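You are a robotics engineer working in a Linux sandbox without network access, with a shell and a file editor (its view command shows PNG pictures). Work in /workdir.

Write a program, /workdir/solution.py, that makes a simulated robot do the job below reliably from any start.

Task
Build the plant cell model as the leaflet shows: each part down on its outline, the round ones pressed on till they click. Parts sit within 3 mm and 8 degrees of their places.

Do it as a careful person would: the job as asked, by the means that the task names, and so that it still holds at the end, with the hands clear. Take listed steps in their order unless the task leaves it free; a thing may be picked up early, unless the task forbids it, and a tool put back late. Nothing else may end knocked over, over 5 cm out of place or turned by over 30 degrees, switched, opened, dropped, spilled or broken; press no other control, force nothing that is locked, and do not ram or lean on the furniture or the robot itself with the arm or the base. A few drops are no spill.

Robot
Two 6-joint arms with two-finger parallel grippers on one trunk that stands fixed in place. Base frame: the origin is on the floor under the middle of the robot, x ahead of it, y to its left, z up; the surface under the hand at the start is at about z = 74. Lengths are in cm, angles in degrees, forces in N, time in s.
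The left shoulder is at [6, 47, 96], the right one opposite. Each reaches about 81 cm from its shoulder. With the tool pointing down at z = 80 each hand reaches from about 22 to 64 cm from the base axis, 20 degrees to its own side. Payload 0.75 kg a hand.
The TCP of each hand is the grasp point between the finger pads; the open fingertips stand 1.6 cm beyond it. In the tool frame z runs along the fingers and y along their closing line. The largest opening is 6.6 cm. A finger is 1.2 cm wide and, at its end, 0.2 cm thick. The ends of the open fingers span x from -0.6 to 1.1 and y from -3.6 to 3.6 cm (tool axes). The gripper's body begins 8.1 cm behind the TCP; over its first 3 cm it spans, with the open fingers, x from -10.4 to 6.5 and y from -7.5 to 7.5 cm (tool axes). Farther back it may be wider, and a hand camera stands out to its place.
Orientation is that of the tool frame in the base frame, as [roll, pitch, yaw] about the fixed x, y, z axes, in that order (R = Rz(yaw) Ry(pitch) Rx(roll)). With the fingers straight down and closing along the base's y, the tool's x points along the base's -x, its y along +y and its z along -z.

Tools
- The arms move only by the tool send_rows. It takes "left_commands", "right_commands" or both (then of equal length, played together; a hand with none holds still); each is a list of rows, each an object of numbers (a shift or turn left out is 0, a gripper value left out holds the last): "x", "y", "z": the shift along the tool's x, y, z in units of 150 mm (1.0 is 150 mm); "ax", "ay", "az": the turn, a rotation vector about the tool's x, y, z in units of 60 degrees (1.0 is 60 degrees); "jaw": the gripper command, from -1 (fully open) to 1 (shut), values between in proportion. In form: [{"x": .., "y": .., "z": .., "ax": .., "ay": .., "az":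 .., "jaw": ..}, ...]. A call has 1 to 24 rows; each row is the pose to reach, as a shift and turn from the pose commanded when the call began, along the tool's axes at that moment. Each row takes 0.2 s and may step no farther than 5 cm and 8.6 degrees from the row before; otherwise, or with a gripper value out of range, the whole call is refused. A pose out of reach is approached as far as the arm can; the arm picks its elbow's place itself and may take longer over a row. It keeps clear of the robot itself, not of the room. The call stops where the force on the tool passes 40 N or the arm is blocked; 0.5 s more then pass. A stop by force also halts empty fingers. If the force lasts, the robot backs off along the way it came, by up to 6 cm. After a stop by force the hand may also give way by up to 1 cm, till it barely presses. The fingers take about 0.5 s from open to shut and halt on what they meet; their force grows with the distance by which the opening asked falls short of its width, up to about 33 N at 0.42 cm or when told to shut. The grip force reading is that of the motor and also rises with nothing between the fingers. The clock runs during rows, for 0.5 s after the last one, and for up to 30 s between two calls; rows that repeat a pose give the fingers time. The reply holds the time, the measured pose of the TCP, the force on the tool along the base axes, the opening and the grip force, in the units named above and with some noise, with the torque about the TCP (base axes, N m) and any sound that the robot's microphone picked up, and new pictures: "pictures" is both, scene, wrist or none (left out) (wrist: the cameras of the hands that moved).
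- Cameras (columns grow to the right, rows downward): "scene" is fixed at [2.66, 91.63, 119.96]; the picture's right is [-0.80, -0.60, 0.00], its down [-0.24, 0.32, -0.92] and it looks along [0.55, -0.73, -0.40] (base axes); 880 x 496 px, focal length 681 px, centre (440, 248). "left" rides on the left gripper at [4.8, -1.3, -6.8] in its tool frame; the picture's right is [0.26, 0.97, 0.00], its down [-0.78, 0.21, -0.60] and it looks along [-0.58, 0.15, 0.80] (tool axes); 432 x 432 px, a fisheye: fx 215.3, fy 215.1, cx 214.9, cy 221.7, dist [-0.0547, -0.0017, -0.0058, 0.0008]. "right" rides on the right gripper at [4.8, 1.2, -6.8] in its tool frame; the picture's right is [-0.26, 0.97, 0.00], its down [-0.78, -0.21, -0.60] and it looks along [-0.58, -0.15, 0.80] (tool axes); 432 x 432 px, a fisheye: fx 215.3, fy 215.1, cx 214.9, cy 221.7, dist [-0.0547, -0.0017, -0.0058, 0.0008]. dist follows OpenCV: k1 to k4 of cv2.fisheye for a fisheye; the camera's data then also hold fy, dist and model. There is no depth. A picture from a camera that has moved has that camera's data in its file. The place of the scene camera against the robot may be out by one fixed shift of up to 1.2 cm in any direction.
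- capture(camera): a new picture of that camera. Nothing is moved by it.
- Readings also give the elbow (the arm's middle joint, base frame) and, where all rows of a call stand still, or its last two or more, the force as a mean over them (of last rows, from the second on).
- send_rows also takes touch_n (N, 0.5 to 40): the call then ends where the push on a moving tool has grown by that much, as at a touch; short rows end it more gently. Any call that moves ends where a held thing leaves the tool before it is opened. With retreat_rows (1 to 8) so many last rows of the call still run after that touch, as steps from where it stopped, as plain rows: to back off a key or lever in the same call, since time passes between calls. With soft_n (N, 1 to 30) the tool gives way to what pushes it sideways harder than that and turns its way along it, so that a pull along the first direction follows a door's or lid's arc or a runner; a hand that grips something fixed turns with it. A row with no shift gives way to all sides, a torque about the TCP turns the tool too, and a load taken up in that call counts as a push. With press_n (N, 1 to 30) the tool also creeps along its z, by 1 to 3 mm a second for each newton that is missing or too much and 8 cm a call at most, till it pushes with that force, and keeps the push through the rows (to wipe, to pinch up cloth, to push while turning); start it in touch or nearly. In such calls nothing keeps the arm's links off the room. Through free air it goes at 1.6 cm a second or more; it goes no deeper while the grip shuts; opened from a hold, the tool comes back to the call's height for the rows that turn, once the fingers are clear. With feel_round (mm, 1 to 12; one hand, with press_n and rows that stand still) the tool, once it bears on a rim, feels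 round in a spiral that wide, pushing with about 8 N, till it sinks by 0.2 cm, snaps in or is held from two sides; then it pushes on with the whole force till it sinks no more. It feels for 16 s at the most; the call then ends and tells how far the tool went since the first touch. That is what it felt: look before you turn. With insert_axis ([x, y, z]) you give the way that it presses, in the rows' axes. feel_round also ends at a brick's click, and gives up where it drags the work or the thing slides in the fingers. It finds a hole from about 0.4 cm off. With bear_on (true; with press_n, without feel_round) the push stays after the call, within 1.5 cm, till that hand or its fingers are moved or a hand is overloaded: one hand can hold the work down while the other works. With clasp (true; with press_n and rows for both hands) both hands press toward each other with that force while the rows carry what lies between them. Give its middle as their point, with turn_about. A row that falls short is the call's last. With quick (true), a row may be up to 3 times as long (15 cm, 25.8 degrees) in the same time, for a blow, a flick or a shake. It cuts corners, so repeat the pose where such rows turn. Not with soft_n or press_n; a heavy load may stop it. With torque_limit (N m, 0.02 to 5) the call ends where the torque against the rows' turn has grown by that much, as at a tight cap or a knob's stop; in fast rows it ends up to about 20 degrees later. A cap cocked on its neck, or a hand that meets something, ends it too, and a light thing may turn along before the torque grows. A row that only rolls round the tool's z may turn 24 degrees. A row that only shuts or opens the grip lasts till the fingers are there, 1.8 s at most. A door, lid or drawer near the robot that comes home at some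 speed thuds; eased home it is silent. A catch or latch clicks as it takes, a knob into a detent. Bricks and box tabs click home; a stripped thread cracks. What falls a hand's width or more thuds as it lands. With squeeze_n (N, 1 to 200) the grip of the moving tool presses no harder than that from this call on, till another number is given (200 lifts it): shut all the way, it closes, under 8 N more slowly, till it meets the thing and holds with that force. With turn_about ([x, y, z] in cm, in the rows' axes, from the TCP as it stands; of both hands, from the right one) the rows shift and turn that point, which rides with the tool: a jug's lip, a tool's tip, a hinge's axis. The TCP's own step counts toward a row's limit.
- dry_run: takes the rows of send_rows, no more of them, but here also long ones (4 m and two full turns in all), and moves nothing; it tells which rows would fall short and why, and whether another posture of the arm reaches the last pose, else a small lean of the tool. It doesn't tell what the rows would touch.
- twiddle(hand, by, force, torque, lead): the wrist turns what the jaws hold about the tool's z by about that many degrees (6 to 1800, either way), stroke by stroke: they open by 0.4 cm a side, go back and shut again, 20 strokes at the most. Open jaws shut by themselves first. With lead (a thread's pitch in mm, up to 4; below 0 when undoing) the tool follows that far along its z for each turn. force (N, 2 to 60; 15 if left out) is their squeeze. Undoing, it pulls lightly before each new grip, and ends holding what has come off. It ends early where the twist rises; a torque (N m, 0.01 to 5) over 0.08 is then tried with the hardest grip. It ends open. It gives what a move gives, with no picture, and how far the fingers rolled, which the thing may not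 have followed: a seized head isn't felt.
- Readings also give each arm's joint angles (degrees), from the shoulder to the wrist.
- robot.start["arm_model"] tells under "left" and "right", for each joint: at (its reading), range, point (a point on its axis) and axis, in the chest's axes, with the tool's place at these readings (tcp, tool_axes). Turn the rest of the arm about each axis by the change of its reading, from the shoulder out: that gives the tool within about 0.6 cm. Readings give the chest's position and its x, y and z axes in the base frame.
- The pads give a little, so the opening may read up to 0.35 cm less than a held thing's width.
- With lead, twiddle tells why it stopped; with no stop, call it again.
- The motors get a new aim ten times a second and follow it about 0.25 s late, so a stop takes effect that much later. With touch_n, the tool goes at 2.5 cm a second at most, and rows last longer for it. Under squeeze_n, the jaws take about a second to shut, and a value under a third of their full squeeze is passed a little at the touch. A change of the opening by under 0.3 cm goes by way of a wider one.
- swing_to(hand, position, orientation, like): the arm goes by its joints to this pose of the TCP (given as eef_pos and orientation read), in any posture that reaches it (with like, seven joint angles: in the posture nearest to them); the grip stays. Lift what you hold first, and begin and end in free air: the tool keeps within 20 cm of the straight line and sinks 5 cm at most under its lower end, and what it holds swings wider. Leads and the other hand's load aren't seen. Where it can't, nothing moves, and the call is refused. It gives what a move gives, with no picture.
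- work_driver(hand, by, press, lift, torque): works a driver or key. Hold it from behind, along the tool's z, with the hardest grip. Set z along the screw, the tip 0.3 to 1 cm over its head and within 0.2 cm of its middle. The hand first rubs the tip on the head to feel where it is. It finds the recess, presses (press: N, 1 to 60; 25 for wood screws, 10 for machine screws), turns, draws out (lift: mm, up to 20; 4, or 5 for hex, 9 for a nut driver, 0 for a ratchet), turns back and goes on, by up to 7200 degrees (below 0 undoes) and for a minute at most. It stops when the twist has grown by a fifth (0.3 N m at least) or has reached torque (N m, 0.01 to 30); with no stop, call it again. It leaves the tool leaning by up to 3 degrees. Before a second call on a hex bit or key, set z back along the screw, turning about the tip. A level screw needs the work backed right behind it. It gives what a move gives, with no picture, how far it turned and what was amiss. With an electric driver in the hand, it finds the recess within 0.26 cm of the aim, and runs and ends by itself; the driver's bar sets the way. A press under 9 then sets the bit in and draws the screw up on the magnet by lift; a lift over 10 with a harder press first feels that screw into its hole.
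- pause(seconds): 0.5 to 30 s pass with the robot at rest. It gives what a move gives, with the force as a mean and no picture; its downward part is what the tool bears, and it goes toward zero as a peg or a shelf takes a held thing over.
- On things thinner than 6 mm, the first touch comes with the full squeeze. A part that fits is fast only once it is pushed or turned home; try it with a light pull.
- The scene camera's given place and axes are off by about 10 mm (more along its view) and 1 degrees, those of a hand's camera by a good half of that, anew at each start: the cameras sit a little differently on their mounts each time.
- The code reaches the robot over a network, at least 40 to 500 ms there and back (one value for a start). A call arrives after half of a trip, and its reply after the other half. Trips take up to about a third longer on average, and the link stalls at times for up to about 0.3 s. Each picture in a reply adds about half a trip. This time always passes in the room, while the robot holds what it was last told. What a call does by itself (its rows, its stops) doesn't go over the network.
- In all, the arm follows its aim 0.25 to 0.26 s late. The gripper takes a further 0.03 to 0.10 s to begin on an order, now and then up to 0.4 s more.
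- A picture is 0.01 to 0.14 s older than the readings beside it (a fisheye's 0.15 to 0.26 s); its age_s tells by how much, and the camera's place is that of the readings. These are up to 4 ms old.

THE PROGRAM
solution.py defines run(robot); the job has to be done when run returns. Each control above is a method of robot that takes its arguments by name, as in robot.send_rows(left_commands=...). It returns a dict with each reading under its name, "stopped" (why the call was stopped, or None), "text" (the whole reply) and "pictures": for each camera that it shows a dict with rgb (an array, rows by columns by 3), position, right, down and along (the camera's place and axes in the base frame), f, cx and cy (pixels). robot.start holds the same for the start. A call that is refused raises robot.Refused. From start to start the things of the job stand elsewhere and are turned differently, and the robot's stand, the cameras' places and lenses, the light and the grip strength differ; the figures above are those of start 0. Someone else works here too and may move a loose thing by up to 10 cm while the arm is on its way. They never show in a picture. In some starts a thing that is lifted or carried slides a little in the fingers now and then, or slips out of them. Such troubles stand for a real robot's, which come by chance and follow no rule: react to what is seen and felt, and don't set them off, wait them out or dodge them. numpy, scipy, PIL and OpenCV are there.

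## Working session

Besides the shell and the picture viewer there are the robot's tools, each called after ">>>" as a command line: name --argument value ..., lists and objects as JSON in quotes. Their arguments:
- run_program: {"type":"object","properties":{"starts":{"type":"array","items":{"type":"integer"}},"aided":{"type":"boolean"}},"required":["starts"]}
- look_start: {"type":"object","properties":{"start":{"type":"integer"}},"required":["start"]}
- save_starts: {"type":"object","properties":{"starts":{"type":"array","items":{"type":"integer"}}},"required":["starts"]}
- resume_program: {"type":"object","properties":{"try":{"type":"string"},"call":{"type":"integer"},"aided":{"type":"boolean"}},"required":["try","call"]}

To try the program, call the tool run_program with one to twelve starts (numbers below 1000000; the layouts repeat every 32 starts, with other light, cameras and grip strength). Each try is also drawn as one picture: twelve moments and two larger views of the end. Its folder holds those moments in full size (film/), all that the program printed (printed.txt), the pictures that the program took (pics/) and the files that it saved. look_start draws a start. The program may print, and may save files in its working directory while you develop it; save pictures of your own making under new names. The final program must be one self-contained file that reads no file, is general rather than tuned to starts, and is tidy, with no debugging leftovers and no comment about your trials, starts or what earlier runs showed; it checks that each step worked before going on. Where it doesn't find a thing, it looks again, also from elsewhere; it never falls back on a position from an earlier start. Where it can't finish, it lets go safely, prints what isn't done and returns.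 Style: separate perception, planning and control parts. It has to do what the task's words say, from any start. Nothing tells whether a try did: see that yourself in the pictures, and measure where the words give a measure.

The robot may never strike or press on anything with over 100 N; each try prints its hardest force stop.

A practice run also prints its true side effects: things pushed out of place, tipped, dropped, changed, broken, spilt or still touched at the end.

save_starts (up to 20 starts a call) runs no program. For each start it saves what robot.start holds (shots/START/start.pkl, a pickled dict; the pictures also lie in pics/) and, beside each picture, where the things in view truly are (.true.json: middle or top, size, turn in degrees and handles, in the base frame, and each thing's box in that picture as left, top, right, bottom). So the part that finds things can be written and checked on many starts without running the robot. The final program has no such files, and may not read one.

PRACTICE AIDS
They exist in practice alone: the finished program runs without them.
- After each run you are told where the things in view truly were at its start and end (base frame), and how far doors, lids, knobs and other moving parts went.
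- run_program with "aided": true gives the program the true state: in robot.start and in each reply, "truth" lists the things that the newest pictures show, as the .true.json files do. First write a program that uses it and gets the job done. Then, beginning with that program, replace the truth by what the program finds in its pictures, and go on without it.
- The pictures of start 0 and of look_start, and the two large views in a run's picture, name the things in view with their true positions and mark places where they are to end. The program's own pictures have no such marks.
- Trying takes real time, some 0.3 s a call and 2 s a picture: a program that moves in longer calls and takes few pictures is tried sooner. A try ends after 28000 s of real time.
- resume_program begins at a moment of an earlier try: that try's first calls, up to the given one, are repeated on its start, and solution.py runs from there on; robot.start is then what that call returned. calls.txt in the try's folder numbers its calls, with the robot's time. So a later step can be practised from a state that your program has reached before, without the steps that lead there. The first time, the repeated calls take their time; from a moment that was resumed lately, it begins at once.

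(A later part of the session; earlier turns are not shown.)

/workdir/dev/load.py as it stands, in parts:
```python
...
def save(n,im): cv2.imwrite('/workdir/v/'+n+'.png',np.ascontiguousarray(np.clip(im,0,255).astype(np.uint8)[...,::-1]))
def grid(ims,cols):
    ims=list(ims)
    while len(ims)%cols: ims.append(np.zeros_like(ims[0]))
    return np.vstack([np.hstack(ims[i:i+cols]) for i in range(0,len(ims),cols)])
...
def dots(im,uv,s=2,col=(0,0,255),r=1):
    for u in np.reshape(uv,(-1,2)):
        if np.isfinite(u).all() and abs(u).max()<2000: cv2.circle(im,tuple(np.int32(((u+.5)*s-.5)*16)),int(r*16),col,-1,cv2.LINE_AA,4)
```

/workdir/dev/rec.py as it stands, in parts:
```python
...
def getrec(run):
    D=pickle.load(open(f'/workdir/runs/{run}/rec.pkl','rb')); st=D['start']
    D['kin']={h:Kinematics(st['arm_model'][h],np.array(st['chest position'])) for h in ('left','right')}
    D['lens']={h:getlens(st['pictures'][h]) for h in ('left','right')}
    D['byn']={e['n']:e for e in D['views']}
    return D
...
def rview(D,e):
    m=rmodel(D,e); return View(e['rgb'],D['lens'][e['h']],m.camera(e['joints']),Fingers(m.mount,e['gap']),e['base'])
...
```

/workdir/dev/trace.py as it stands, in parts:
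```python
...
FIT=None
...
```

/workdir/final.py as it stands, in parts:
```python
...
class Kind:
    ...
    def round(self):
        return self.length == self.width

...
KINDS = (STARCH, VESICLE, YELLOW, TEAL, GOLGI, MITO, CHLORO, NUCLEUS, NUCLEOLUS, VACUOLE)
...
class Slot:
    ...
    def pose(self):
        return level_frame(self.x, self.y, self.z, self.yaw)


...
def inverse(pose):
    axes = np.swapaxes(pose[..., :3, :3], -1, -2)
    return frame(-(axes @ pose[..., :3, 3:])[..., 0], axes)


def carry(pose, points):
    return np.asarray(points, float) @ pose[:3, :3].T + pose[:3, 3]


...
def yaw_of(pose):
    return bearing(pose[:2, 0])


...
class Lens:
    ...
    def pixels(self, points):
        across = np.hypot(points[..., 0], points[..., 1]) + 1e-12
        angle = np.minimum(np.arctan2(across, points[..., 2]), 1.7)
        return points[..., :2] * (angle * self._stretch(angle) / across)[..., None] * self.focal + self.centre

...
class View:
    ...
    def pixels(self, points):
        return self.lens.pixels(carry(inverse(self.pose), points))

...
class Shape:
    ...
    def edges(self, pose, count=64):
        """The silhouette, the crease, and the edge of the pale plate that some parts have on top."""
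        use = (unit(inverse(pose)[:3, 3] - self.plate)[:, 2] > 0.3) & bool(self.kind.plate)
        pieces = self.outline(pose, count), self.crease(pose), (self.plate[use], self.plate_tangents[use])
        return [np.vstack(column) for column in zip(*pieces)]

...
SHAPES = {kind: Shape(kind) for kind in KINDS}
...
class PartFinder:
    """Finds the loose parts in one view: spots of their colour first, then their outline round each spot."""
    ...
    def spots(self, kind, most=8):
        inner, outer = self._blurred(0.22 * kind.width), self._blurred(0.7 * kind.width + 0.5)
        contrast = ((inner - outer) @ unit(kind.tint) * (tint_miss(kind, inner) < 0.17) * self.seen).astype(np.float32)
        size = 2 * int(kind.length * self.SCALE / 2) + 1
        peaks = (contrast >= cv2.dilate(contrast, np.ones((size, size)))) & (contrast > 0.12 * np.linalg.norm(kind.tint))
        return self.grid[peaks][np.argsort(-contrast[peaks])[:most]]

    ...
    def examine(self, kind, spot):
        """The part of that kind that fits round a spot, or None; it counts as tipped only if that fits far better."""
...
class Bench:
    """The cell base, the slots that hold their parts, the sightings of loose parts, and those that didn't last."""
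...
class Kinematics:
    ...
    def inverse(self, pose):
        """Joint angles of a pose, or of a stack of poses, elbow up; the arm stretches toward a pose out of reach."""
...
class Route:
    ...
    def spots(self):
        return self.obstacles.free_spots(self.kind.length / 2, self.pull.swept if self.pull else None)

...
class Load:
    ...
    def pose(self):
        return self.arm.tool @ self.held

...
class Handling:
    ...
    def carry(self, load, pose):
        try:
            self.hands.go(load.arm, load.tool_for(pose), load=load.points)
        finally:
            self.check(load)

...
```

View /workdir/v/r.png

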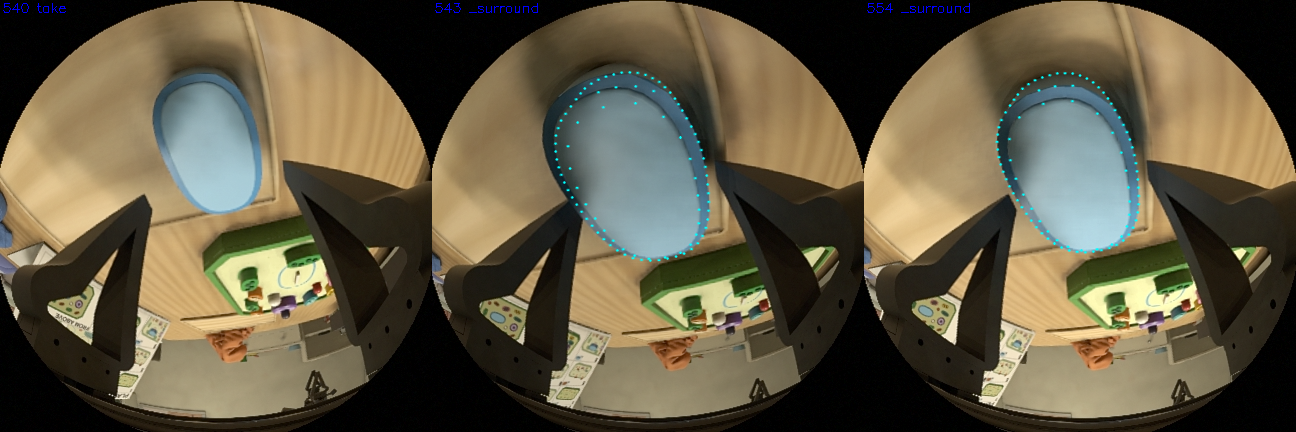

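>>> run_program --starts '[45,66,70,72,73,74,75,76,77,78,79,96]' --aided true

```text
start 45: the program ran to its end; ended at 1145 s after 521 calls; force stops 0; side effects: none; picture: runs/018_start45/film.png
truly, at the start (base frame, cm): cell base middle [49.4, 0.9, 75.3], turned -89.0 degrees; blue vacuole middle [60.1, -21.5, 75.9], turned -102.0 degrees; green chloroplast middle [29.7, -31.1, 74.9], turned -68.0 degrees; green chloroplast middle [37.7, 45.0, 74.9], turned 63.0 degrees; green chloroplast middle [49.6, -44.6, 74.9], turned -16.0 degrees; orange mitochondrion middle [27.8, 30.7, 74.9], turned 142.0 degrees; orange mitochondrion middle [39.2, -41.2, 74.9], turned 130.0 degrees; orange mitochondrion middle [58.3, 35.4, 75.5], turned 110.0 degrees; pink golgi body middle [59.3, -33.1, 75.5], turned 75.0 degrees; teal reticulum middle [58.5, 27.6, 75.5], turned 87.0 degrees; yellow reticulum middle [43.2, 45.2, 74.9], turned -21.0 degrees; purple nucleus middle [52.4, 32.9, 76.0], turned -177.0 degrees; red vesicle middle [66.3, 34.0, 74.9], turned 166.0 degrees; red vesicle middle [54.8, -31.3, 75.5], turned 80.0 degrees; white starch grain middle [49.9, -22.1, 75.6], turned -113.0 degrees; black nucleolus middle [29.6, 11.4, 74.8], turned 140.0 degrees
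truly, at the end (base frame, cm): cell base middle [37.7, 1.3, 75.3], turned -88.0 degrees; blue vacuole middle [37.9, -1.9, 77.3], turned -88.0 degrees; green chloroplast middle [44.6, -6.3, 76.9], turned 77.0 degrees; green chloroplast middle [45.0, 5.7, 76.9], turned 99.0 degrees; green chloroplast middle [38.0, -10.0, 76.9], turned 2.0 degrees; orange mitochondrion middle [44.6, 11.5, 76.9], turned 122.0 degrees; orange mitochondrion middle [31.1, -6.1, 76.9], turned -100.0 degrees; orange mitochondrion middle [44.1, -0.3, 76.9], turned 112.0 degrees; pink golgi body middle [31.2, 0.3, 76.9], turned 102.0 degrees; teal reticulum middle [33.8, 9.9, 76.9], turned -96.0 degrees; yellow reticulum middle [29.8, 7.6, 76.9], turned -88.0 degrees; purple nucleus middle [39.2, 9.9, 77.5], turned 39.0 degrees; red vesicle middle [33.4, 4.5, 76.9], turned 108.0 degrees; red vesicle middle [32.6, -9.9, 76.9], turned 36.0 degrees; white starch grain middle [41.2, 5.0, 77.0], turned -52.0 degrees; black nucleolus middle [39.2, 9.9, 79.1], turned -22.0 degrees

start 66: the program ran to its end; ended at 841 s after 472 calls; force stops 0; side effects: none; picture: runs/018_start66/film.png
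truly, at the start (base frame, cm): cell base middle [47.6, 2.6, 75.3], turned -176.0 degrees; blue vacuole middle [55.4, -31.5, 75.9], turned -9.0 degrees; green chloroplast middle [38.9, -40.1, 74.9], turned -137.0 degrees; green chloroplast middle [35.2, 21.7, 74.9], turned 142.0 degrees; green chloroplast middle [35.1, -13.9, 74.9], turned 156.0 degrees; orange mitochondrion middle [56.6, 43.9, 74.9], turned 6.0 degrees; orange mitochondrion middle [47.8, -42.7, 74.9], turned -64.0 degrees; orange mitochondrion middle [68.4, 37.4, 74.9], turned -102.0 degrees; pink golgi body middle [47.6, -13.2, 74.9], turned 17.0 degrees; teal reticulum middle [52.4, 36.4, 75.5], turned 57.0 degrees; yellow reticulum middle [37.1, 40.0, 74.9], turned -130.0 degrees; purple nucleus middle [55.3, 26.4, 76.0], turned -105.0 degrees; red vesicle middle [54.4, 18.5, 74.9], turned 18.0 degrees; red vesicle middle [33.9, -20.1, 74.9], turned -175.0 degrees; white starch grain middle [37.0, -34.5, 75.0], turned 109.0 degrees; black nucleolus middle [43.7, 35.0, 75.4], turned -88.0 degrees
truly, at the end (base frame, cm): cell base middle [39.5, 1.8, 75.3], turned -178.0 degrees; blue vacuole middle [36.3, 1.8, 77.3], turned 2.0 degrees; green chloroplast middle [32.0, -5.0, 76.9], turned -13.0 degrees; green chloroplast middle [28.2, 1.4, 76.9], turned 92.0 degrees; green chloroplast middle [44.0, -5.5, 76.9], turned 10.0 degrees; orange mitochondrion middle [32.0, 8.3, 76.9], turned -10.0 degrees; orange mitochondrion middle [38.0, -4.6, 76.9], turned -158.0 degrees; orange mitochondrion middle [49.8, -5.0, 76.9], turned -148.0 degrees; pink golgi body middle [38.4, 8.5, 76.9], turned 12.0 degrees; teal reticulum middle [48.2, 5.7, 76.9], turned 174.0 degrees; yellow reticulum middle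 [45.8, 9.8, 76.9], turned -178.0 degrees; purple nucleus middle [48.2, 0.4, 77.5], turned -131.0 degrees; red vesicle middle [42.8, 6.2, 76.9], turned 21.0 degrees; red vesicle middle [28.3, 6.9, 76.9], turned -159.0 degrees; white starch grain middle [43.2, -1.6, 77.0], turned -175.0 degrees; black nucleolus middle [48.2, 0.4, 79.1], turned 153.0 degrees

start 70: the program ran to its end; ended at 1089 s after 513 calls; force stops 0; side effects: none; picture: runs/018_start70/film.png
truly, at the start (base frame, cm): cell base middle [51.8, -18.3, 75.3], turned 87.0 degrees; blue vacuole middle [57.0, -51.5, 75.9], turned -5.0 degrees; green chloroplast middle [35.6, -33.4, 74.9], turned -153.0 degrees; green chloroplast middle [28.1, 12.3, 74.9], turned 47.0 degrees; green chloroplast middle [59.5, -42.0, 75.5], turned 5.0 degrees; orange mitochondrion middle [37.4, 26.7, 74.9], turned 57.0 degrees; orange mitochondrion middle [36.6, -23.4, 74.9], turned -77.0 degrees; orange mitochondrion middle [32.6, -8.2, 74.9], turned -56.0 degrees; pink golgi body middle [24.6, -37.4, 74.9], turned 88.0 degrees; teal reticulum middle [62.1, 15.2, 75.5], turned -80.0 degrees; yellow reticulum middle [34.7, 4.7, 74.9], turned -160.0 degrees; purple nucleus middle [68.7, 10.6, 75.4], turned -161.0 degrees; red vesicle middle [46.1, 31.4, 74.9], turned -112.0 degrees; red vesicle middle [51.6, -61.7, 74.9], turned -4.0 degrees; white starch grain middle [44.3, -47.8, 75.6], turned 106.0 degrees; black nucleolus middle [56.4, 8.4, 75.4], turned -30.0 degrees
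truly, at the end (base frame, cm): cell base middle [37.0, -18.3, 75.3], turned 87.0 degrees; blue vacuole middle [37.3, -15.1, 77.3], turned 87.0 degrees; green chloroplast middle [37.7, -7.0, 76.9], turned 177.0 degrees; green chloroplast middle [30.9, -10.2, 76.9], turned 72.0 degrees; green chloroplast middle [29.3, -22.0, 76.9], turned 95.0 degrees; orange mitochondrion middle [30.8, -16.2, 76.9], turned -73.0 degrees; orange mitochondrion middle [44.2, -11.4, 76.9], turned -105.0 degrees; orange mitochondrion middle [29.4, -27.9, 76.9], turned 117.0 degrees; pink golgi body middle [43.7, -17.8, 76.9], turned 96.0 degrees; teal reticulum middle [40.2, -27.2, 76.9], turned -101.0 degrees; yellow reticulum middle [44.4, -25.2, 76.9], turned -93.0 degrees; purple nucleus middle [34.8, -26.8, 77.5], turned -161.0 degrees; red vesicle middle [43.1, -7.6, 76.9], turned 172.0 degrees; red vesicle middle [41.0, -21.9, 76.9], turned -83.0 degrees; white starch grain middle [33.2, -21.7, 77.0], turned -143.0 degrees; black nucleolus middle [34.8, -26.8, 79.1], turned 131.0 degrees

start 72: the program ran to its end; ended at 796 s after 448 calls; force stops 0; side effects: none; picture: runs/018_start72/film.png
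truly, at the start (base frame, cm): cell base middle [48.2, -0.7, 75.3], turned -171.0 degrees; blue vacuole middle [59.2, -25.5, 75.9], turned -38.0 degrees; green chloroplast middle [43.2, -43.3, 74.9], turned 75.0 degrees; green chloroplast middle [48.9, 32.8, 75.5], turned 151.0 degrees; green chloroplast middle [43.4, -25.4, 75.5], turned -44.0 degrees; orange mitochondrion middle [60.0, 39.0, 75.5], turned -121.0 degrees; orange mitochondrion middle [29.6, -26.7, 74.9], turned -8.0 degrees; orange mitochondrion middle [48.7, 19.7, 74.9], turned -162.0 degrees; pink golgi body middle [31.5, -36.4, 74.9], turned -40.0 degrees; teal reticulum middle [69.8, 42.8, 74.9], turned -72.0 degrees; yellow reticulum middle [30.1, 16.2, 74.9], turned 15.0 degrees; purple nucleus middle [68.4, 29.7, 75.4], turned -40.0 degrees; red vesicle middle [23.7, 25.4, 74.9], turned 92.0 degrees; red vesicle middle [38.5, -19.7, 74.9], turned 156.0 degrees; white starch grain middle [50.6, -25.3, 75.6], turned 27.0 degrees; black nucleolus middle [61.5, 24.4, 75.4], turned -45.0 degrees
truly, at the end (base frame, cm): cell base middle [40.4, -0.3, 75.3], turned -170.0 degrees; blue vacuole middle [37.3, -0.7, 77.3], turned 10.0 degrees; green chloroplast middle [33.9, -8.1, 76.9], turned -5.0 degrees; green chloroplast middle [29.3, -2.3, 76.9], turned 101.0 degrees; green chloroplast middle [45.9, -6.9, 76.9], turned -162.0 degrees; orange mitochondrion middle [51.5, -5.6, 76.9], turned 40.0 degrees; orange mitochondrion middle [39.8, -6.9, 76.9], turned 30.0 degrees; orange mitochondrion middle [32.2, 5.1, 76.9], turned 178.0 degrees; pink golgi body middle [38.5, 6.1, 76.9], turned -160.0 degrees; teal reticulum middle [48.4, 4.8, 76.9], turned 3.0 degrees; yellow reticulum middle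 [45.6, 8.4, 76.9], turned 10.0 degrees; purple nucleus middle [49.2, -0.5, 77.5], turned -72.0 degrees; red vesicle middle [43.0, 4.5, 76.9], turned -47.0 degrees; red vesicle middle [28.6, 3.2, 76.9], turned 107.0 degrees; white starch grain middle [44.6, -3.2, 77.0], turned 58.0 degrees; black nucleolus middle [49.2, -0.5, 79.1], turned -5.0 degrees

start 73: the program ran to its end; ended at 879 s after 482 calls; force stops 0; side effects: none; picture: runs/018_start73/film.png
truly, at the start (base frame, cm): cell base middle [48.4, 4.3, 75.3], turned -157.0 degrees; blue vacuole middle [59.0, -29.7, 75.9], turned -8.0 degrees; green chloroplast middle [42.4, -18.2, 75.5], turned -6.0 degrees; green chloroplast middle [48.5, 24.1, 75.5], turned -14.0 degrees; green chloroplast middle [49.7, -42.7, 74.9], turned 148.0 degrees; orange mitochondrion middle [46.9, 37.8, 75.5], turned -103.0 degrees; orange mitochondrion middle [33.9, -42.2, 74.9], turned -52.0 degrees; orange mitochondrion middle [36.5, 24.4, 74.9], turned 106.0 degrees; pink golgi body middle [47.7, -30.1, 75.5], turned 112.0 degrees; teal reticulum middle [60.4, 39.6, 75.5], turned -71.0 degrees; yellow reticulum middle [30.8, 25.1, 74.9], turned -58.0 degrees; purple nucleus middle [72.0, 33.0, 75.4], turned 17.0 degrees; red vesicle middle [73.7, 27.2, 74.9], turned -161.0 degrees; red vesicle middle [32.3, -24.8, 74.9], turned -66.0 degrees; white starch grain middle [32.7, -15.6, 75.0], turned 157.0 degrees; black nucleolus middle [53.6, 39.9, 75.4], turned 129.0 degrees
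truly, at the end (base frame, cm): cell base middle [40.7, 4.4, 75.3], turned -157.0 degrees; blue vacuole middle [37.7, 3.2, 77.3], turned 23.0 degrees; green chloroplast middle [47.4, -0.9, 76.9], turned 31.0 degrees; green chloroplast middle [30.3, 0.0, 76.9], turned -67.0 degrees; green chloroplast middle [36.1, -4.7, 76.9], turned -172.0 degrees; orange mitochondrion middle [31.4, 7.8, 76.9], turned -169.0 degrees; orange mitochondrion middle [41.5, -2.2, 76.9], turned -137.0 degrees; orange mitochondrion middle [52.7, 1.6, 76.9], turned 54.0 degrees; pink golgi body middle [37.5, 10.1, 76.9], turned -146.0 degrees; teal reticulum middle [47.4, 11.1, 76.9], turned -165.0 degrees; yellow reticulum middle [43.8, 14.0, 76.9], turned -158.0 degrees; purple nucleus middle [49.3, 6.0, 77.5], turned -7.0 degrees; red vesicle middle [42.2, 9.6, 76.9], turned 102.0 degrees; red vesicle middle [28.4, 5.2, 76.9], turned 31.0 degrees; white starch grain middle [45.4, 2.4, 77.0], turned -119.0 degrees; black nucleolus middle [49.3, 6.0, 79.1], turned 79.0 degrees

start 74: the program ran to its end; ended at 1008 s after 452 calls; force stops 0; side effects: none; picture: runs/018_start74/film.png
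truly, at the start (base frame, cm): cell base middle [52.7, -6.9, 75.3], turned -94.0 degrees; blue vacuole middle [57.0, -41.5, 75.9], turned -5.0 degrees; green chloroplast middle [60.5, -34.3, 75.5], turned -51.0 degrees; green chloroplast middle [49.6, 17.3, 75.5], turned -113.0 degrees; green chloroplast middle [65.2, -52.2, 74.9], turned 58.0 degrees; orange mitochondrion middle [68.8, 18.3, 74.9], turned -48.0 degrees; orange mitochondrion middle [41.0, -50.2, 74.9], turned 55.0 degrees; orange mitochondrion middle [59.2, 23.5, 75.5], turned -8.0 degrees; pink golgi body middle [57.4, -28.9, 75.5], turned 9.0 degrees; teal reticulum middle [48.5, 26.9, 75.5], turned -173.0 degrees; yellow reticulum middle [74.0, 23.7, 74.9], turned -107.0 degrees; purple nucleus middle [27.5, 16.3, 75.4], turned -117.0 degrees; red vesicle middle [54.8, 24.3, 75.5], turned 160.0 degrees; red vesicle middle [33.6, -43.7, 74.9], turned 110.0 degrees; white starch grain middle [33.1, -31.2, 75.0], turned 41.0 degrees; black nucleolus middle [35.5, -14.4, 74.8], turned -26.0 degrees
truly, at the end (base frame, cm): cell base middle [37.4, -7.3, 75.3], turned -94.0 degrees; blue vacuole middle [37.3, -10.5, 77.3], turned 86.0 degrees; green chloroplast middle [36.6, -18.5, 76.9], turned 176.0 degrees; green chloroplast middle [45.2, -3.6, 76.9], turned -86.0 degrees; green chloroplast middle [43.4, -15.5, 76.9], turned 71.0 degrees; orange mitochondrion middle [43.6, -9.6, 76.9], turned -74.0 degrees; orange mitochondrion middle [30.1, -14.0, 76.9], turned 75.0 degrees; orange mitochondrion middle [45.2, 2.1, 76.9], turned -64.0 degrees; pink golgi body middle [30.8, -7.6, 76.9], turned 96.0 degrees; teal reticulum middle [34.4, 1.7, 76.9], turned 77.0 degrees; yellow reticulum middle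 [30.2, -0.2, 76.9], turned 86.0 degrees; purple nucleus middle [39.8, 1.1, 77.5], turned -107.0 degrees; red vesicle middle [33.4, -3.6, 76.9], turned 141.0 degrees; red vesicle middle [31.1, -17.9, 76.9], turned 154.0 degrees; white starch grain middle [41.2, -4.0, 77.0], turned -54.0 degrees; black nucleolus middle [39.8, 1.1, 79.1], turned 22.0 degrees

start 75: the program ran to its end; ended at 892 s after 500 calls; force stops 0; side effects: none; picture: runs/018_start75/film.png
truly, at the start (base frame, cm): cell base middle [39.7, -1.0, 75.3], turned -90.0 degrees; blue vacuole middle [57.0, -36.5, 75.9], turned -5.0 degrees; green chloroplast middle [55.2, -23.6, 75.5], turned -143.0 degrees; green chloroplast middle [52.1, 19.0, 75.5], turned -157.0 degrees; green chloroplast middle [49.3, -19.6, 74.9], turned -10.0 degrees; orange mitochondrion middle [42.1, 21.1, 75.5], turned -165.0 degrees; orange mitochondrion middle [48.0, -47.8, 74.9], turned 165.0 degrees; orange mitochondrion middle [49.2, 32.1, 75.5], turned 80.0 degrees; pink golgi body middle [24.6, -33.4, 74.9], turned 175.0 degrees; teal reticulum middle [43.4, 33.2, 75.5], turned -70.0 degrees; yellow reticulum middle [42.0, 46.5, 74.9], turned 117.0 degrees; purple nucleus middle [60.6, 34.9, 76.0], turned 92.0 degrees; red vesicle middle [73.9, 28.6, 74.9], turned 62.0 degrees; red vesicle middle [49.2, -26.3, 75.5], turned -90.0 degrees; white starch grain middle [66.8, -31.7, 75.0], turned 108.0 degrees; black nucleolus middle [46.9, 20.6, 75.4], turned -43.0 degrees
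truly, at the end (base frame, cm): cell base middle [39.7, -1.0, 75.3], turned -90.0 degrees; blue vacuole middle [39.6, -4.2, 77.3], turned 90.0 degrees; green chloroplast middle [46.3, -8.8, 76.9], turned -105.0 degrees; green chloroplast middle [47.2, 3.1, 76.9], turned 98.0 degrees; green chloroplast middle [39.7, -12.3, 76.9], turned 0.0 degrees; orange mitochondrion middle [46.9, 9.0, 76.9], turned 120.0 degrees; orange mitochondrion middle [32.9, -8.2, 76.9], turned -102.0 degrees; orange mitochondrion middle [46.1, -2.9, 76.9], turned 109.0 degrees; pink golgi body middle [33.1, -1.8, 76.9], turned 99.0 degrees; teal reticulum middle [36.1, 7.7, 76.9], turned -98.0 degrees; yellow reticulum middle [32.0, 5.6, 76.9], turned 90.0 degrees; purple nucleus middle [41.5, 7.6, 77.5], turned 46.0 degrees; red vesicle middle [35.5, 2.4, 76.9], turned 78.0 degrees; red vesicle middle [34.1, -12.0, 76.9], turned 15.0 degrees; white starch grain middle [43.3, 2.5, 77.0], turned -146.0 degrees; black nucleolus middle [41.5, 7.6, 79.1], turned -48.0 degrees

start 76: the program ran to its end; ended at 795 s after 488 calls; force stops 0; side effects: none; picture: runs/018_start76/film.png
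truly, at the start (base frame, cm): cell base middle [52.5, 3.4, 75.3], turned -92.0 degrees; blue vacuole middle [55.9, -40.7, 75.3], turned -2.0 degrees; green chloroplast middle [29.9, -32.0, 74.9], turned 31.0 degrees; green chloroplast middle [30.2, 13.1, 74.9], turned 131.0 degrees; green chloroplast middle [57.3, -25.1, 75.5], turned 78.0 degrees; orange mitochondrion middle [28.2, 25.0, 74.9], turned -167.0 degrees; orange mitochondrion middle [44.1, -40.4, 74.9], turned -156.0 degrees; orange mitochondrion middle [54.9, 40.1, 75.5], turned 50.0 degrees; pink golgi body middle [55.1, -33.9, 75.5], turned 4.0 degrees; teal reticulum middle [57.1, 30.2, 75.5], turned 119.0 degrees; yellow reticulum middle [42.1, 26.7, 75.5], turned 83.0 degrees; purple nucleus middle [67.0, 32.4, 75.4], turned -168.0 degrees; red vesicle middle [34.3, 35.6, 74.9], turned 71.0 degrees; red vesicle middle [60.0, -17.3, 75.5], turned 173.0 degrees; white starch grain middle [31.0, 4.7, 75.0], turned -31.0 degrees; black nucleolus middle [47.3, 33.5, 75.4], turned 50.0 degrees
truly, at the end (base frame, cm): cell base middle [47.5, 4.0, 75.3], turned -93.0 degrees; blue vacuole middle [47.4, 0.8, 77.3], turned 87.0 degrees; green chloroplast middle [53.7, -4.2, 76.9], turned -108.0 degrees; green chloroplast middle [55.2, 7.8, 76.9], turned -85.0 degrees; green chloroplast middle [47.0, -7.3, 76.9], turned -3.0 degrees; orange mitochondrion middle [55.2, 13.6, 76.9], turned -63.0 degrees; orange mitochondrion middle [40.3, -2.9, 76.9], turned -105.0 degrees; orange mitochondrion middle [53.8, 1.9, 76.9], turned -73.0 degrees; pink golgi body middle [40.9, 3.5, 76.9], turned 97.0 degrees; teal reticulum middle [44.4, 12.9, 76.9], turned 79.0 degrees; yellow reticulum middle [40.1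, 11.0, 76.9], turned -93.0 degrees; purple nucleus middle [49.7, 12.5, 77.5], turned 173.0 degrees; red vesicle middle [43.5, 7.6, 76.9], turned 9.0 degrees; red vesicle middle [41.5, -6.8, 76.9], turned 49.0 degrees; white starch grain middle [51.3, 7.4, 77.0], turned -4.0 degrees; black nucleolus middle [49.7, 12.5, 79.1], turned -28.0 degrees

start 77: the program ran to its end; ended at 924 s after 482 calls; force stops 0; side effects: none; picture: runs/018_start77/film.png
truly, at the start (base frame, cm): cell base middle [49.4, 0.9, 75.3], turned -89.0 degrees; blue vacuole middle [60.1, -21.5, 75.9], turned -102.0 degrees; green chloroplast middle [29.7, -31.1, 74.9], turned -68.0 degrees; green chloroplast middle [37.7, 45.0, 74.9], turned 63.0 degrees; green chloroplast middle [49.6, -44.6, 74.9], turned -16.0 degrees; orange mitochondrion middle [27.8, 30.7, 74.9], turned 142.0 degrees; orange mitochondrion middle [39.2, -41.2, 74.9], turned 130.0 degrees; orange mitochondrion middle [58.3, 35.4, 75.5], turned 110.0 degrees; pink golgi body middle [59.3, -33.1, 75.5], turned 75.0 degrees; teal reticulum middle [58.5, 27.6, 75.5], turned 87.0 degrees; yellow reticulum middle [43.2, 45.2, 74.9], turned -21.0 degrees; purple nucleus middle [52.4, 32.9, 76.0], turned -177.0 degrees; red vesicle middle [66.3, 34.0, 74.9], turned 166.0 degrees; red vesicle middle [54.8, -31.3, 75.5], turned 80.0 degrees; white starch grain middle [49.9, -22.1, 75.6], turned -113.0 degrees; black nucleolus middle [29.6, 11.4, 74.8], turned 140.0 degrees
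truly, at the end (base frame, cm): cell base middle [37.5, 1.2, 75.3], turned -89.0 degrees; blue vacuole middle [37.5, -2.0, 77.3], turned -88.0 degrees; green chloroplast middle [44.2, -6.4, 76.9], turned 76.0 degrees; green chloroplast middle [44.9, 5.6, 76.9], turned 99.0 degrees; green chloroplast middle [37.8, -10.1, 76.9], turned 1.0 degrees; orange mitochondrion middle [44.4, 11.4, 76.9], turned 122.0 degrees; orange mitochondrion middle [30.9, -6.1, 76.9], turned -100.0 degrees; orange mitochondrion middle [43.9, -0.4, 76.9], turned 111.0 degrees; pink golgi body middle [30.9, 0.3, 76.9], turned -78.0 degrees; teal reticulum middle [33.7, 9.9, 76.9], turned -97.0 degrees; yellow reticulum middle [29.6, 7.6, 76.9], turned -89.0 degrees; purple nucleus middle [39.1, 9.9, 77.5], turned 16.0 degrees; red vesicle middle [33.2, 4.5, 76.9], turned 19.0 degrees; red vesicle middle [32.2, -9.9, 76.9], turned -115.0 degrees; white starch grain middle [41.0, 4.9, 77.0], turned -52.0 degrees; black nucleolus middle [39.1, 9.9, 79.1], turned -17.0 degrees

start 78: the program ran to its end; ended at 940 s after 571 calls; force stops 0; side effects: none; picture: runs/018_start78/film.png
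truly, at the start (base frame, cm): cell base middle [52.8, 7.4, 75.3], turned -89.0 degrees; blue vacuole middle [43.6, -18.3, 75.9], turned 90.0 degrees; green chloroplast middle [35.1, -13.6, 74.9], turned -120.0 degrees; green chloroplast middle [74.0, 34.7, 74.9], turned 64.0 degrees; green chloroplast middle [39.1, -34.3, 74.9], turned 130.0 degrees; orange mitochondrion middle [32.7, 31.6, 74.9], turned -10.0 degrees; orange mitochondrion middle [60.0, -40.2, 74.9], turned 102.0 degrees; orange mitochondrion middle [48.9, 43.2, 75.5], turned 103.0 degrees; pink golgi body middle [50.4, -19.8, 75.5], turned -89.0 degrees; teal reticulum middle [52.8, 31.6, 75.5], turned -103.0 degrees; yellow reticulum middle [23.5, 32.1, 74.9], turned -22.0 degrees; purple nucleus middle [35.0, 14.5, 75.4], turned 128.0 degrees; red vesicle middle [60.9, 34.6, 75.5], turned 157.0 degrees; red vesicle middle [29.1, -18.2, 74.9], turned -116.0 degrees; white starch grain middle [48.7, -35.9, 75.0], turned -38.0 degrees; black nucleolus middle [61.5, 25.6, 74.8], turned -140.0 degrees
truly, at the end (base frame, cm): cell base middle [43.5, 5.3, 75.3], turned -89.0 degrees; blue vacuole middle [43.8, 2.1, 77.3], turned -89.0 degrees; green chloroplast middle [43.7, -6.0, 76.9], turned -179.0 degrees; green chloroplast middle [51.0, 9.6, 76.9], turned -81.0 degrees; green chloroplast middle [50.2, -2.4, 76.9], turned 77.0 degrees; orange mitochondrion middle [50.5, 15.4, 76.9], turned -59.0 degrees; orange mitochondrion middle [36.9, -2.0, 76.9], turned -101.0 degrees; orange mitochondrion middle [50.0, 3.6, 76.9], turned 110.0 degrees; pink golgi body middle [36.9, 4.4, 76.9], turned -78.0 degrees; teal reticulum middle [39.8, 14.0, 76.9], turned 83.0 degrees; yellow reticulum middle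 [35.7, 11.7, 76.9], turned -89.0 degrees; purple nucleus middle [45.1, 13.9, 77.5], turned -11.0 degrees; red vesicle middle [39.2, 8.6, 76.9], turned -78.0 degrees; red vesicle middle [38.2, -5.8, 76.9], turned 54.0 degrees; white starch grain middle [47.0, 8.9, 77.0], turned 117.0 degrees; black nucleolus middle [45.1, 13.9, 79.1], turned -115.0 degrees

start 79: the program ran to its end; ended at 957 s after 496 calls; force stops 0; side effects: none; picture: runs/018_start79/film.png
truly, at the start (base frame, cm): cell base middle [52.8, 4.0, 75.3], turned -92.0 degrees; blue vacuole middle [31.1, -29.1, 75.3], turned -121.0 degrees; green chloroplast middle [43.1, -18.0, 75.5], turned -165.0 degrees; green chloroplast middle [31.0, 12.8, 74.9], turned -7.0 degrees; green chloroplast middle [31.1, -16.6, 74.9], turned 73.0 degrees; orange mitochondrion middle [36.4, 19.8, 74.9], turned -100.0 degrees; orange mitochondrion middle [65.5, -31.0, 74.9], turned -83.0 degrees; orange mitochondrion middle [48.4, 31.6, 75.5], turned 74.0 degrees; pink golgi body middle [59.1, -39.9, 74.9], turned 89.0 degrees; teal reticulum middle [28.6, 36.4, 74.9], turned 9.0 degrees; yellow reticulum middle [25.4, 25.2, 74.9], turned 161.0 degrees; purple nucleus middle [74.2, 34.9, 75.4], turned -66.0 degrees; red vesicle middle [52.8, 37.6, 75.5], turned -14.0 degrees; red vesicle middle [62.9, -38.4, 74.9], turned -112.0 degrees; white starch grain middle [37.1, -13.0, 75.0], turned 172.0 degrees; black nucleolus middle [37.2, 5.5, 74.8], turned -176.0 degrees
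truly, at the end (base frame, cm): cell base middle [37.8, 4.4, 75.3], turned -92.0 degrees; blue vacuole middle [37.8, 1.2, 77.3], turned 88.0 degrees; green chloroplast middle [44.1, -3.6, 76.9], turned -107.0 degrees; green chloroplast middle [45.5, 8.3, 76.9], turned -85.0 degrees; green chloroplast middle [37.4, -6.9, 76.9], turned -2.0 degrees; orange mitochondrion middle [45.4, 14.1, 76.9], turned 118.0 degrees; orange mitochondrion middle [30.7, -2.5, 76.9], turned 76.0 degrees; orange mitochondrion middle [44.1, 2.4, 76.9], turned -73.0 degrees; pink golgi body middle [31.2, 3.9, 76.9], turned -82.0 degrees; teal reticulum middle [34.5, 13.3, 76.9], turned -100.0 degrees; yellow reticulum middle [30.4, 11.3, 76.9], turned 88.0 degrees; purple nucleus middle [39.9, 12.9, 77.5], turned -5.0 degrees; red vesicle middle [33.7, 8.0, 76.9], turned -166.0 degrees; red vesicle middle [31.9, -6.4, 76.9], turned -145.0 degrees; white starch grain middle [41.5, 7.9, 77.0], turned -109.0 degrees; black nucleolus middle [39.9, 12.9, 79.1], turned -101.0 degrees

start 96: the program ran to its end; ended at 1270 s after 643 calls; force stops 0; side effects: none; picture: runs/018_start96/film.png
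truly, at the start (base frame, cm): cell base middle [56.8, 11.7, 75.3], turned -95.0 degrees; blue vacuole middle [51.5, -14.9, 75.9], turned 162.0 degrees; green chloroplast middle [37.8, -1.7, 74.9], turned -10.0 degrees; green chloroplast middle [37.9, 47.6, 74.9], turned 82.0 degrees; green chloroplast middle [32.6, -20.1, 74.9], turned -150.0 degrees; orange mitochondrion middle [34.9, 35.1, 74.9], turned -164.0 degrees; orange mitochondrion middle [44.7, -31.6, 74.9], turned 8.0 degrees; orange mitochondrion middle [76.1, 50.3, 74.9], turned -48.0 degrees; pink golgi body middle [41.7, -8.6, 74.9], turned 176.0 degrees; teal reticulum middle [56.0, 35.6, 75.5], turned -133.0 degrees; yellow reticulum middle [50.7, 49.9, 75.5], turned -93.0 degrees; purple nucleus middle [66.6, 35.6, 76.0], turned 31.0 degrees; red vesicle middle [58.5, 44.8, 75.5], turned -76.0 degrees; red vesicle middle [63.9, -9.3, 75.5], turned 47.0 degrees; white starch grain middle [39.6, -27.3, 75.0], turned -90.0 degrees; black nucleolus middle [76.8, 43.2, 74.8], turned -83.0 degrees
truly, at the end (base frame, cm): cell base middle [35.8, 12.3, 75.3], turned -94.0 degrees; blue vacuole middle [35.7, 9.1, 77.3], turned -94.0 degrees; green chloroplast middle [41.9, 4.0, 76.9], turned -109.0 degrees; green chloroplast middle [43.6, 15.9, 76.9], turned -86.0 degrees; green chloroplast middle [35.0, 1.0, 76.9], turned -4.0 degrees; orange mitochondrion middle [43.7, 21.7, 76.9], turned 115.0 degrees; orange mitochondrion middle [28.5, 5.6, 76.9], turned 74.0 degrees; orange mitochondrion middle [42.1, 10.0, 76.9], turned -74.0 degrees; pink golgi body middle [29.2, 12.0, 76.9], turned 97.0 degrees; teal reticulum middle [32.9, 21.3, 76.9], turned 78.0 degrees; yellow reticulum middle [28.6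, 19.4, 76.9], turned -95.0 degrees; purple nucleus middle [38.2, 20.7, 77.5], turned -93.0 degrees; red vesicle middle [29.5, 1.7, 76.9], turned 116.0 degrees; red vesicle middle [31.9, 16.0, 76.9], turned 100.0 degrees; white starch grain middle [39.7, 15.6, 77.0], turned 87.0 degrees; black nucleolus middle [38.2, 20.7, 79.1], turned -6.0 degrees
```

```bash
cd /workdir; cat > l.sh <<'E'
#!/bin/bash
cd /workdir; python3 dev/l1.py "$@" | sed -E 's/INSPECT (s[01][.0-9]+ ){15}INSPECTED 15//' | grep -vE '^ *[0-9]+ [a-z]+ [LR] t[0-9]+ (SET *|FIT[0-9]+ t[0-9]+ (v[-.0-9]+ |snap |s[01][.0-9]+ ){1,7}OK *)$' | sed -E 's/(s[01]\.[0-9]+ ){6,}/.. /' | grep -v '^$' | cut -c1-${W:-260}
E
./l.sh $(ls runs | grep ^018)
```

```text
== 018_start45 NOBASE NOBASE NOBASE NOBASE pull 12.7 left 
  44 nucleo L t0 SET pulled 
 521 1145 END placed 15 real 1427 cpu 86 pics 155
== 018_start66 NOBASE NOBASE NOBASE NOBASE 
  44 LOOK pull 9.5 right pulled 
 155 golgi R t25 SB(158):the golgi body has moved 
 193 mitoch L t30 FIT6 t30 v.60 v.68 v.51 v.47 v.46 v.43 F s0.77 OK 
 368 nucleu L t20 FIT12 t20 v.59 v.56 v.55 v.32 v.07 snap F OK 
 407 nucleo L t20 FIT13 t20 v.38 v.07 snap F OK 
 472  840 END placed 15 real 1252 cpu 85 pics 144
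== 018_start70 NOBASE NOBASE NOBASE NOBASE NOBASE pull 15.5 right 
  76 chloro R t0 SET pulled 
 197 teal R t10 FIT4 t9 v.48 v.48 v.44 v.41 v.40 v.40 v.10 s0.9 OK 
 234 golgi R t20 FIT5 t20 [inhand 244 -.08,.04,.05,-.00,.02,-3.21] v.39 v.22 v.03 s0.88 OK 
 513 1088 END placed 15 real 1432 cpu 92 pics 158
== 018_start72 NOBASE NOBASE NOBASE NOBASE pull 8.9 left pulled 
 194 mitoch L t0 SB(198):the mitochondrion has moved 
 448  796 END placed 15 real 1127 cpu 85 pics 140
== 018_start73 NOBASE NOBASE NOBASE NOBASE pull 8.7 left pulled 
  55 starch R t20 FIT0 t21 SB(88):the starch grain can't be brought over its place FIT0 t20 v.43 snap v.01 OK 
 482  879 END placed 15 real 1268 cpu 88 pics 151
== 018_start74 NOBASE NOBASE NOBASE NOBASE pull 16.1 right 
  44 nucleo R t0 SET pulled 
 134 yellow L t50 SB(144):the grip on the yellow reticulum didn't hold 
 255 mitoch L t40 SB(257):the mitochondrion has moved 
 452 1007 END placed 15 real 1282 cpu 86 pics 145
== 018_start75 NOBASE NOBASE NOBASE NOBASE NOBASE pull 0.0 None 
 306 chloro R t0 SB(315):the grip on the chloroplast didn't hold 
 315 chloro R t0 SET SB(324):there is something under the chloroplast SET 
 385 nucleu L t10 FIT12 t10 v.55 v.54 v.64 v.59 v.55 v.60 v.33 snap v-.05 OK 
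 500  892 END placed 15 real 1291 cpu 89 pics 155
== 018_start76 NOBASE NOBASE NOBASE NOBASE pull 6.0 left pulled 
 488  795 END placed 15 real 1154 cpu 84 pics 153
== 018_start77 NOBASE NOBASE NOBASE NOBASE pull 12.8 left 
  44 nucleo L t0 SET pulled 
  84 vesicl L t15 SB(87):the vesicle wasn't seen where it was 
  87 LOOK 
 308 chloro L t10 FIT9 t10 v.50 v.44 v.55 v.56 v.56 v.28 v.00 s0.87 OK 
 482  924 END placed 15 real 1244 cpu 84 pics 147
== 018_start78 NOBASE NOBASE NOBASE NOBASE pull 16.4 left 
  56 nucleu L t0 SET pulled SB(77):the starch grain is out of reach 
  93 starch L t15 FIT0 t15 SB(104):the cell base or the held part has moved FIT0 t14 v.43 snap v.06 OK pull 0.0 None 
 382 chloro R t15 FIT10 t15 SB(398):the chloroplast can't be brought over its place FIT10 t15 v.71 v.64 v.66 v.28 v.45 s0.93 OK 
 571  940 END placed 15 real 1372 cpu 95 pics 175
== 018_start79 NOBASE NOBASE NOBASE NOBASE pull 16.0 left 
  82 nucleo L t0 SET pulled 
 105 starch R t25 FIT0 t25 v.44 v.12 snap F OK 
 496  956 END placed 15 real 1303 cpu 89 pics 152
== 018_start96 NOBASE NOBASE NOBASE pull 21.6 left 
  59 chloro L t10 SET pulled 
 117 vesicl R t35 SB(127):the grip on the vesicle didn't hold 
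 127 vesicl R t35 FIT1 t35 v.56 v.42 v.09 snap F OK 
 215 golgi R t20 SB(218):the golgi body wasn't seen where it was 
 218 golgi L t15 SB(226):the fingers didn't get round the golgi body 
 226 LOOK 
 230 golgi L t10 SB(232):the golgi body has moved 
 232 golgi R t20 SB(236):the golgi body has moved 
 236 golgi L t15 SB(245):the fingers didn't get round the golgi body NOBASE NOBASE NOBASE NOBASE pull 0.0 None 
 262 golgi R t0 SB(265):the golgi body has moved 
 265 golgi L t20 SB(268):the golgi body wasn't seen where it was 
 268 LOOK 
 270 golgi R t0 SB(273):the golgi body has moved 
 273 golgi L t20 SB(276):the golgi body wasn't seen where it was 
 276 LOOK 
 278 golgi R t10 SET NOBASE NOBASE NOBASE NOBASE pull 0.0 None 
 643 1270 END placed 15 real 1583 cpu 149 pics 205
```

```bash
cd /workdir && awk '$1>=215 && $1<=295' runs/018_start96/log.txt | grep -v "NO BASE\|  starch\|  vesicl\|  yellow\|  teal\|  nucle\|  vacuol\|  chloro\|  mitoch" | cut -c1-160; cd dev; BOX=0,0,432,432 python3 rec.py 018_start96 4 0.8 218 222 224 232 236 240 265 268
```

```text
 215  444     seat 0.95
 215  444   OK 4 TRUE [32.9, 21.3] z76.0 y78 l0 slot[0.02 0.08] 0
 215  444 TAKE golgi body right (41.4,-8.1,74.08 y-3 l0) h-3 t20 skew 0 gap 4.7/0.62 cost 1.6
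 218  454 SETBACK take the golgi body wasn't seen where it was
 218  454 TAKE golgi body left (39.4,-4.4,74.10 y13 l0) h-77 t15 skew 90 gap 6.6/0.62 cost 5.5
 224  468     stand _surround [ -0.15  -0.69  -0.28 -12.07] 0.36 (39.5,-5.9,73.67 y0 l0) TRUE [39.6, -4.7] z74.0 y-167 l0
 226  472 SETBACK take the fingers didn't get round the golgi body
 226  472 LOOK FOR golgi body
 230  480 TAKE golgi body left (39.4,-4.3,73.93 y13 l0) h-77 t10 skew 90 gap 6.6/0.62 cost 8.4
 232  486 SETBACK take the golgi body has moved
 232  486 TAKE golgi body right (39.5,-4.9,73.69 y-10 l0) h170 t20 skew 0 gap 3.8/1.2 cost 15.8
 236  503 SETBACK take the golgi body has moved
 236  503 TAKE golgi body left (39.5,-4.4,74.07 y13 l0) h-77 t15 skew 90 gap 6.6/0.62 cost 7.6
 243  524     stand _surround [-0.   -0.17  0.12  4.09] 0.30 (39.5,-5.4,74.00 y17 l0) TRUE [39.6, -4.7] z74.0 y-167 l0
 245  527 SETBACK take the fingers didn't get round the golgi body
 262  568 base (35.4,12.6,76.00 y-94 l0) sights 10 worst [0.41 0.46 0.49]
 262  568    golgi  (39.6,-4.3,73.52 y10 l0)1.00
 262  568 pull 0.0 None []
 262  568 TAKE golgi body right (39.6,-4.3,73.52 y10 l0) h-80 t0 skew 90 gap 6.6/1.2 cost 10.0
 265  583 SETBACK take the golgi body has moved
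 265  583 TAKE golgi body left (39.5,-4.7,74.16 y-3 l0) h-93 t20 skew 90 gap 6.6/0.62 cost 8.4
 268  595 SETBACK take the golgi body wasn't seen where it was
 268  595 LOOK FOR golgi body
 270  598 TAKE golgi body right (39.5,-4.4,73.83 y13 l0) h-77 t0 skew 90 gap 6.6/1.2 cost 10.4
 273  610 SETBACK take the golgi body has moved
 273  610 TAKE golgi body left (39.5,-4.6,74.11 y0 l0) h-90 t20 skew 90 gap 6.6/1.2 cost 9.5
 276  621 SETBACK take the golgi body wasn't seen where it was
 276  621 LOOK FOR golgi body
 278  625 TAKE golgi body right (39.4,-4.4,73.87 y13 l0) h-77 t10 skew 90 gap 6.6/1.2 cost 12.1
 283  639     stand _surround [-0.02 -0.06 -0.04 -0.19] 0.75 (39.5,-4.5,74.04 y13 l0) TRUE [39.6, -4.7] z74.0 y-167 l0
 285  642     stand _close_on [0.03 0.06 0.09 0.5 ] 0.69 (39.5,-4.4,74.10 y14 l0) TRUE [39.6, -4.7] z74.0 y-167 l0
 286  643   held [-0.07  0.03  2.82] gap 4.56
 286  643 SET (40.0,-8.0,74.00 y-135 l0) h135 t10
```

View /workdir/v/r.png

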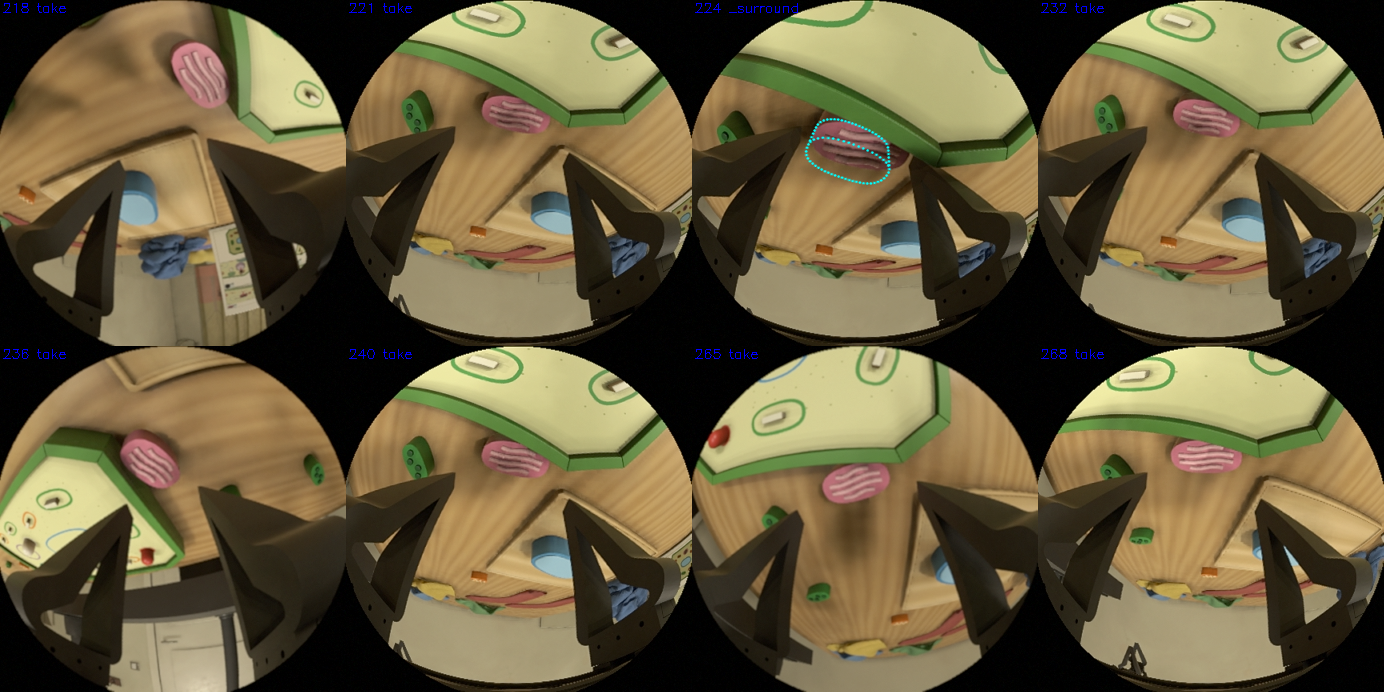

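```bash
cd /workdir/dev && cat > v3.py <<'E'
from rec import *
run,name=sys.argv[1:3]; D=getrec(run); ims=[]; k=[k for k in KINDS if k.name.startswith(name)][0]; sh=SHAPES[k]
for n in sys.argv[3:]:
    e=min(D['views'],key=lambda e:abs(e['n']-int(n))); v=rview(D,e); b=Bench(e['base']); pf=PartFinder(v,b.ground,set())
    ps=[p for p in (pf.examine(k,s) for s in pf.spots(k)) if p]; ps.sort(key=lambda p:-p.sureness)
    print(e['n'],[(p.pose[:3,3].round(1).tolist(),round(yaw_of(p.pose)),round(p.sureness,2)) for p in ps[:3]],[(t['centre'],t['yaw']) for t in e['truth'] if k.name in t['name']])
    p=ps[0]; T=inverse(v.pose)@p.pose; c=np.clip(v.pixels(p.middle).astype(int)-60,0,312)
    im=big(e['rgb'][c[1]:c[1]+120,c[0]:c[0]+120],3); dots(im,v.lens.pixels(carry(T,sh.edges(T)[0]))-c,3,(0,255,255),.7); ims.append(im)
save('r',grid(ims,min(len(ims),4)))
E
python3 v3.py 018_start96 golgi 218 232 265 273; cd ..; awk '$1>=55 && $1<=92' runs/018_start73/log.txt | cut -c1-130 | tail -32
```

```text
218 [([39.4, -4.4, 74.1], 13, np.float64(0.87))] [([39.6, -4.7, 74.9], -167.0)]
232 [([39.5, -4.8, 74.3], 3, np.float64(0.24))] [([39.6, -4.7, 74.9], -167.0)]
265 [([39.6, -4.6, 74.3], -5, np.float64(0.41))] [([39.6, -4.7, 74.9], -167.0)]
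273 [([39.5, -4.6, 74.3], 1, np.float64(0.42))] [([39.6, -4.7, 74.9], -167.0)]
  55  150 pulled (40.8,4.1,76.00 y-158 l0)
  55  150 TAKE starch grain right (32.2,-15.2,74.44 y0 l0) h-30 t20 skew -0 gap 4.2/0.38 cost 1.0
  61  163     stand _surround [ 0.12 -0.09 -0.17  0.7 ] 0.69 (32.7,-16.1,73.99 y1 l0) TRUE [32.7, -15.6] z74.0 y157 l0
  62  165     settle [-0.01  0.   -0.01]
  63  165     stand _surround [-0.12  0.07  0.09 -0.42] 0.73 (32.6,-16.0,74.08 y-0 l0) TRUE [32.7, -15.6] z74.0 y157 l0
  65  168     stand _close_on [ 0.05 -0.04 -0.11 -0.49] 0.73 (32.7,-16.1,73.94 y-0 l0) TRUE [32.7, -15.6] z74.0 y158 l0
  66  170   held [ 0.71 -0.01  2.12] gap 2.07
  66  170 FIT 0 h53 t21
  68  175     inhand [ 0.    0.01  0.02 -0.02 -0.05  0.01] 0.86
  68  175     sight [ 0.05  0.06  3.05 -0.04  0.29  0.05] 371 0.95
  72  182     settle [0.21 0.05 0.08]
  73  182     inhand [-0.    0.02  0.02 -0.   -0.04  0.01] 0.83
  73  182     sight [ 0.22 -0.24  1.39 -0.39 -0.32 -0.26] 324 0.93
  77  189     settle [-0.03 -0.15  0.03]
  78  189     inhand [-0.01  0.01  0.02 -0.02 -0.06  0.01] 0.88
  78  189     sight [-0.04 -0.1   1.34 -0.01  0.37 -0.17] 323 0.94
  82  196     settle [0.11 0.06 0.42]
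  83  196     inhand [-0.    0.01  0.   -0.01 -0.05  0.01] 0.88
  83  196     sight [ 0.23 -0.18  1.73 -0.48 -0.52 -0.  ] 328 0.92
  87  202     settle [0.13 0.19 0.4 ]
  88  202     inhand [ 0.   -0.    0.   -0.01 -0.04  0.01] 0.93
  88  202     sight [ 0.37 -0.2   1.72 -0.55 -0.92  0.15] 335 0.93
  88  202 SETBACK run the starch grain can't be brought over its place
  88  202 FIT 0 h53 t20
  90  205     inhand [-0.01 -0.    0.   -0.02 -0.03  0.01] 0.93
  90  205     sight [ 0.06 -0.12  3.33 -0.36 -0.23  0.08] 377 0.95
```

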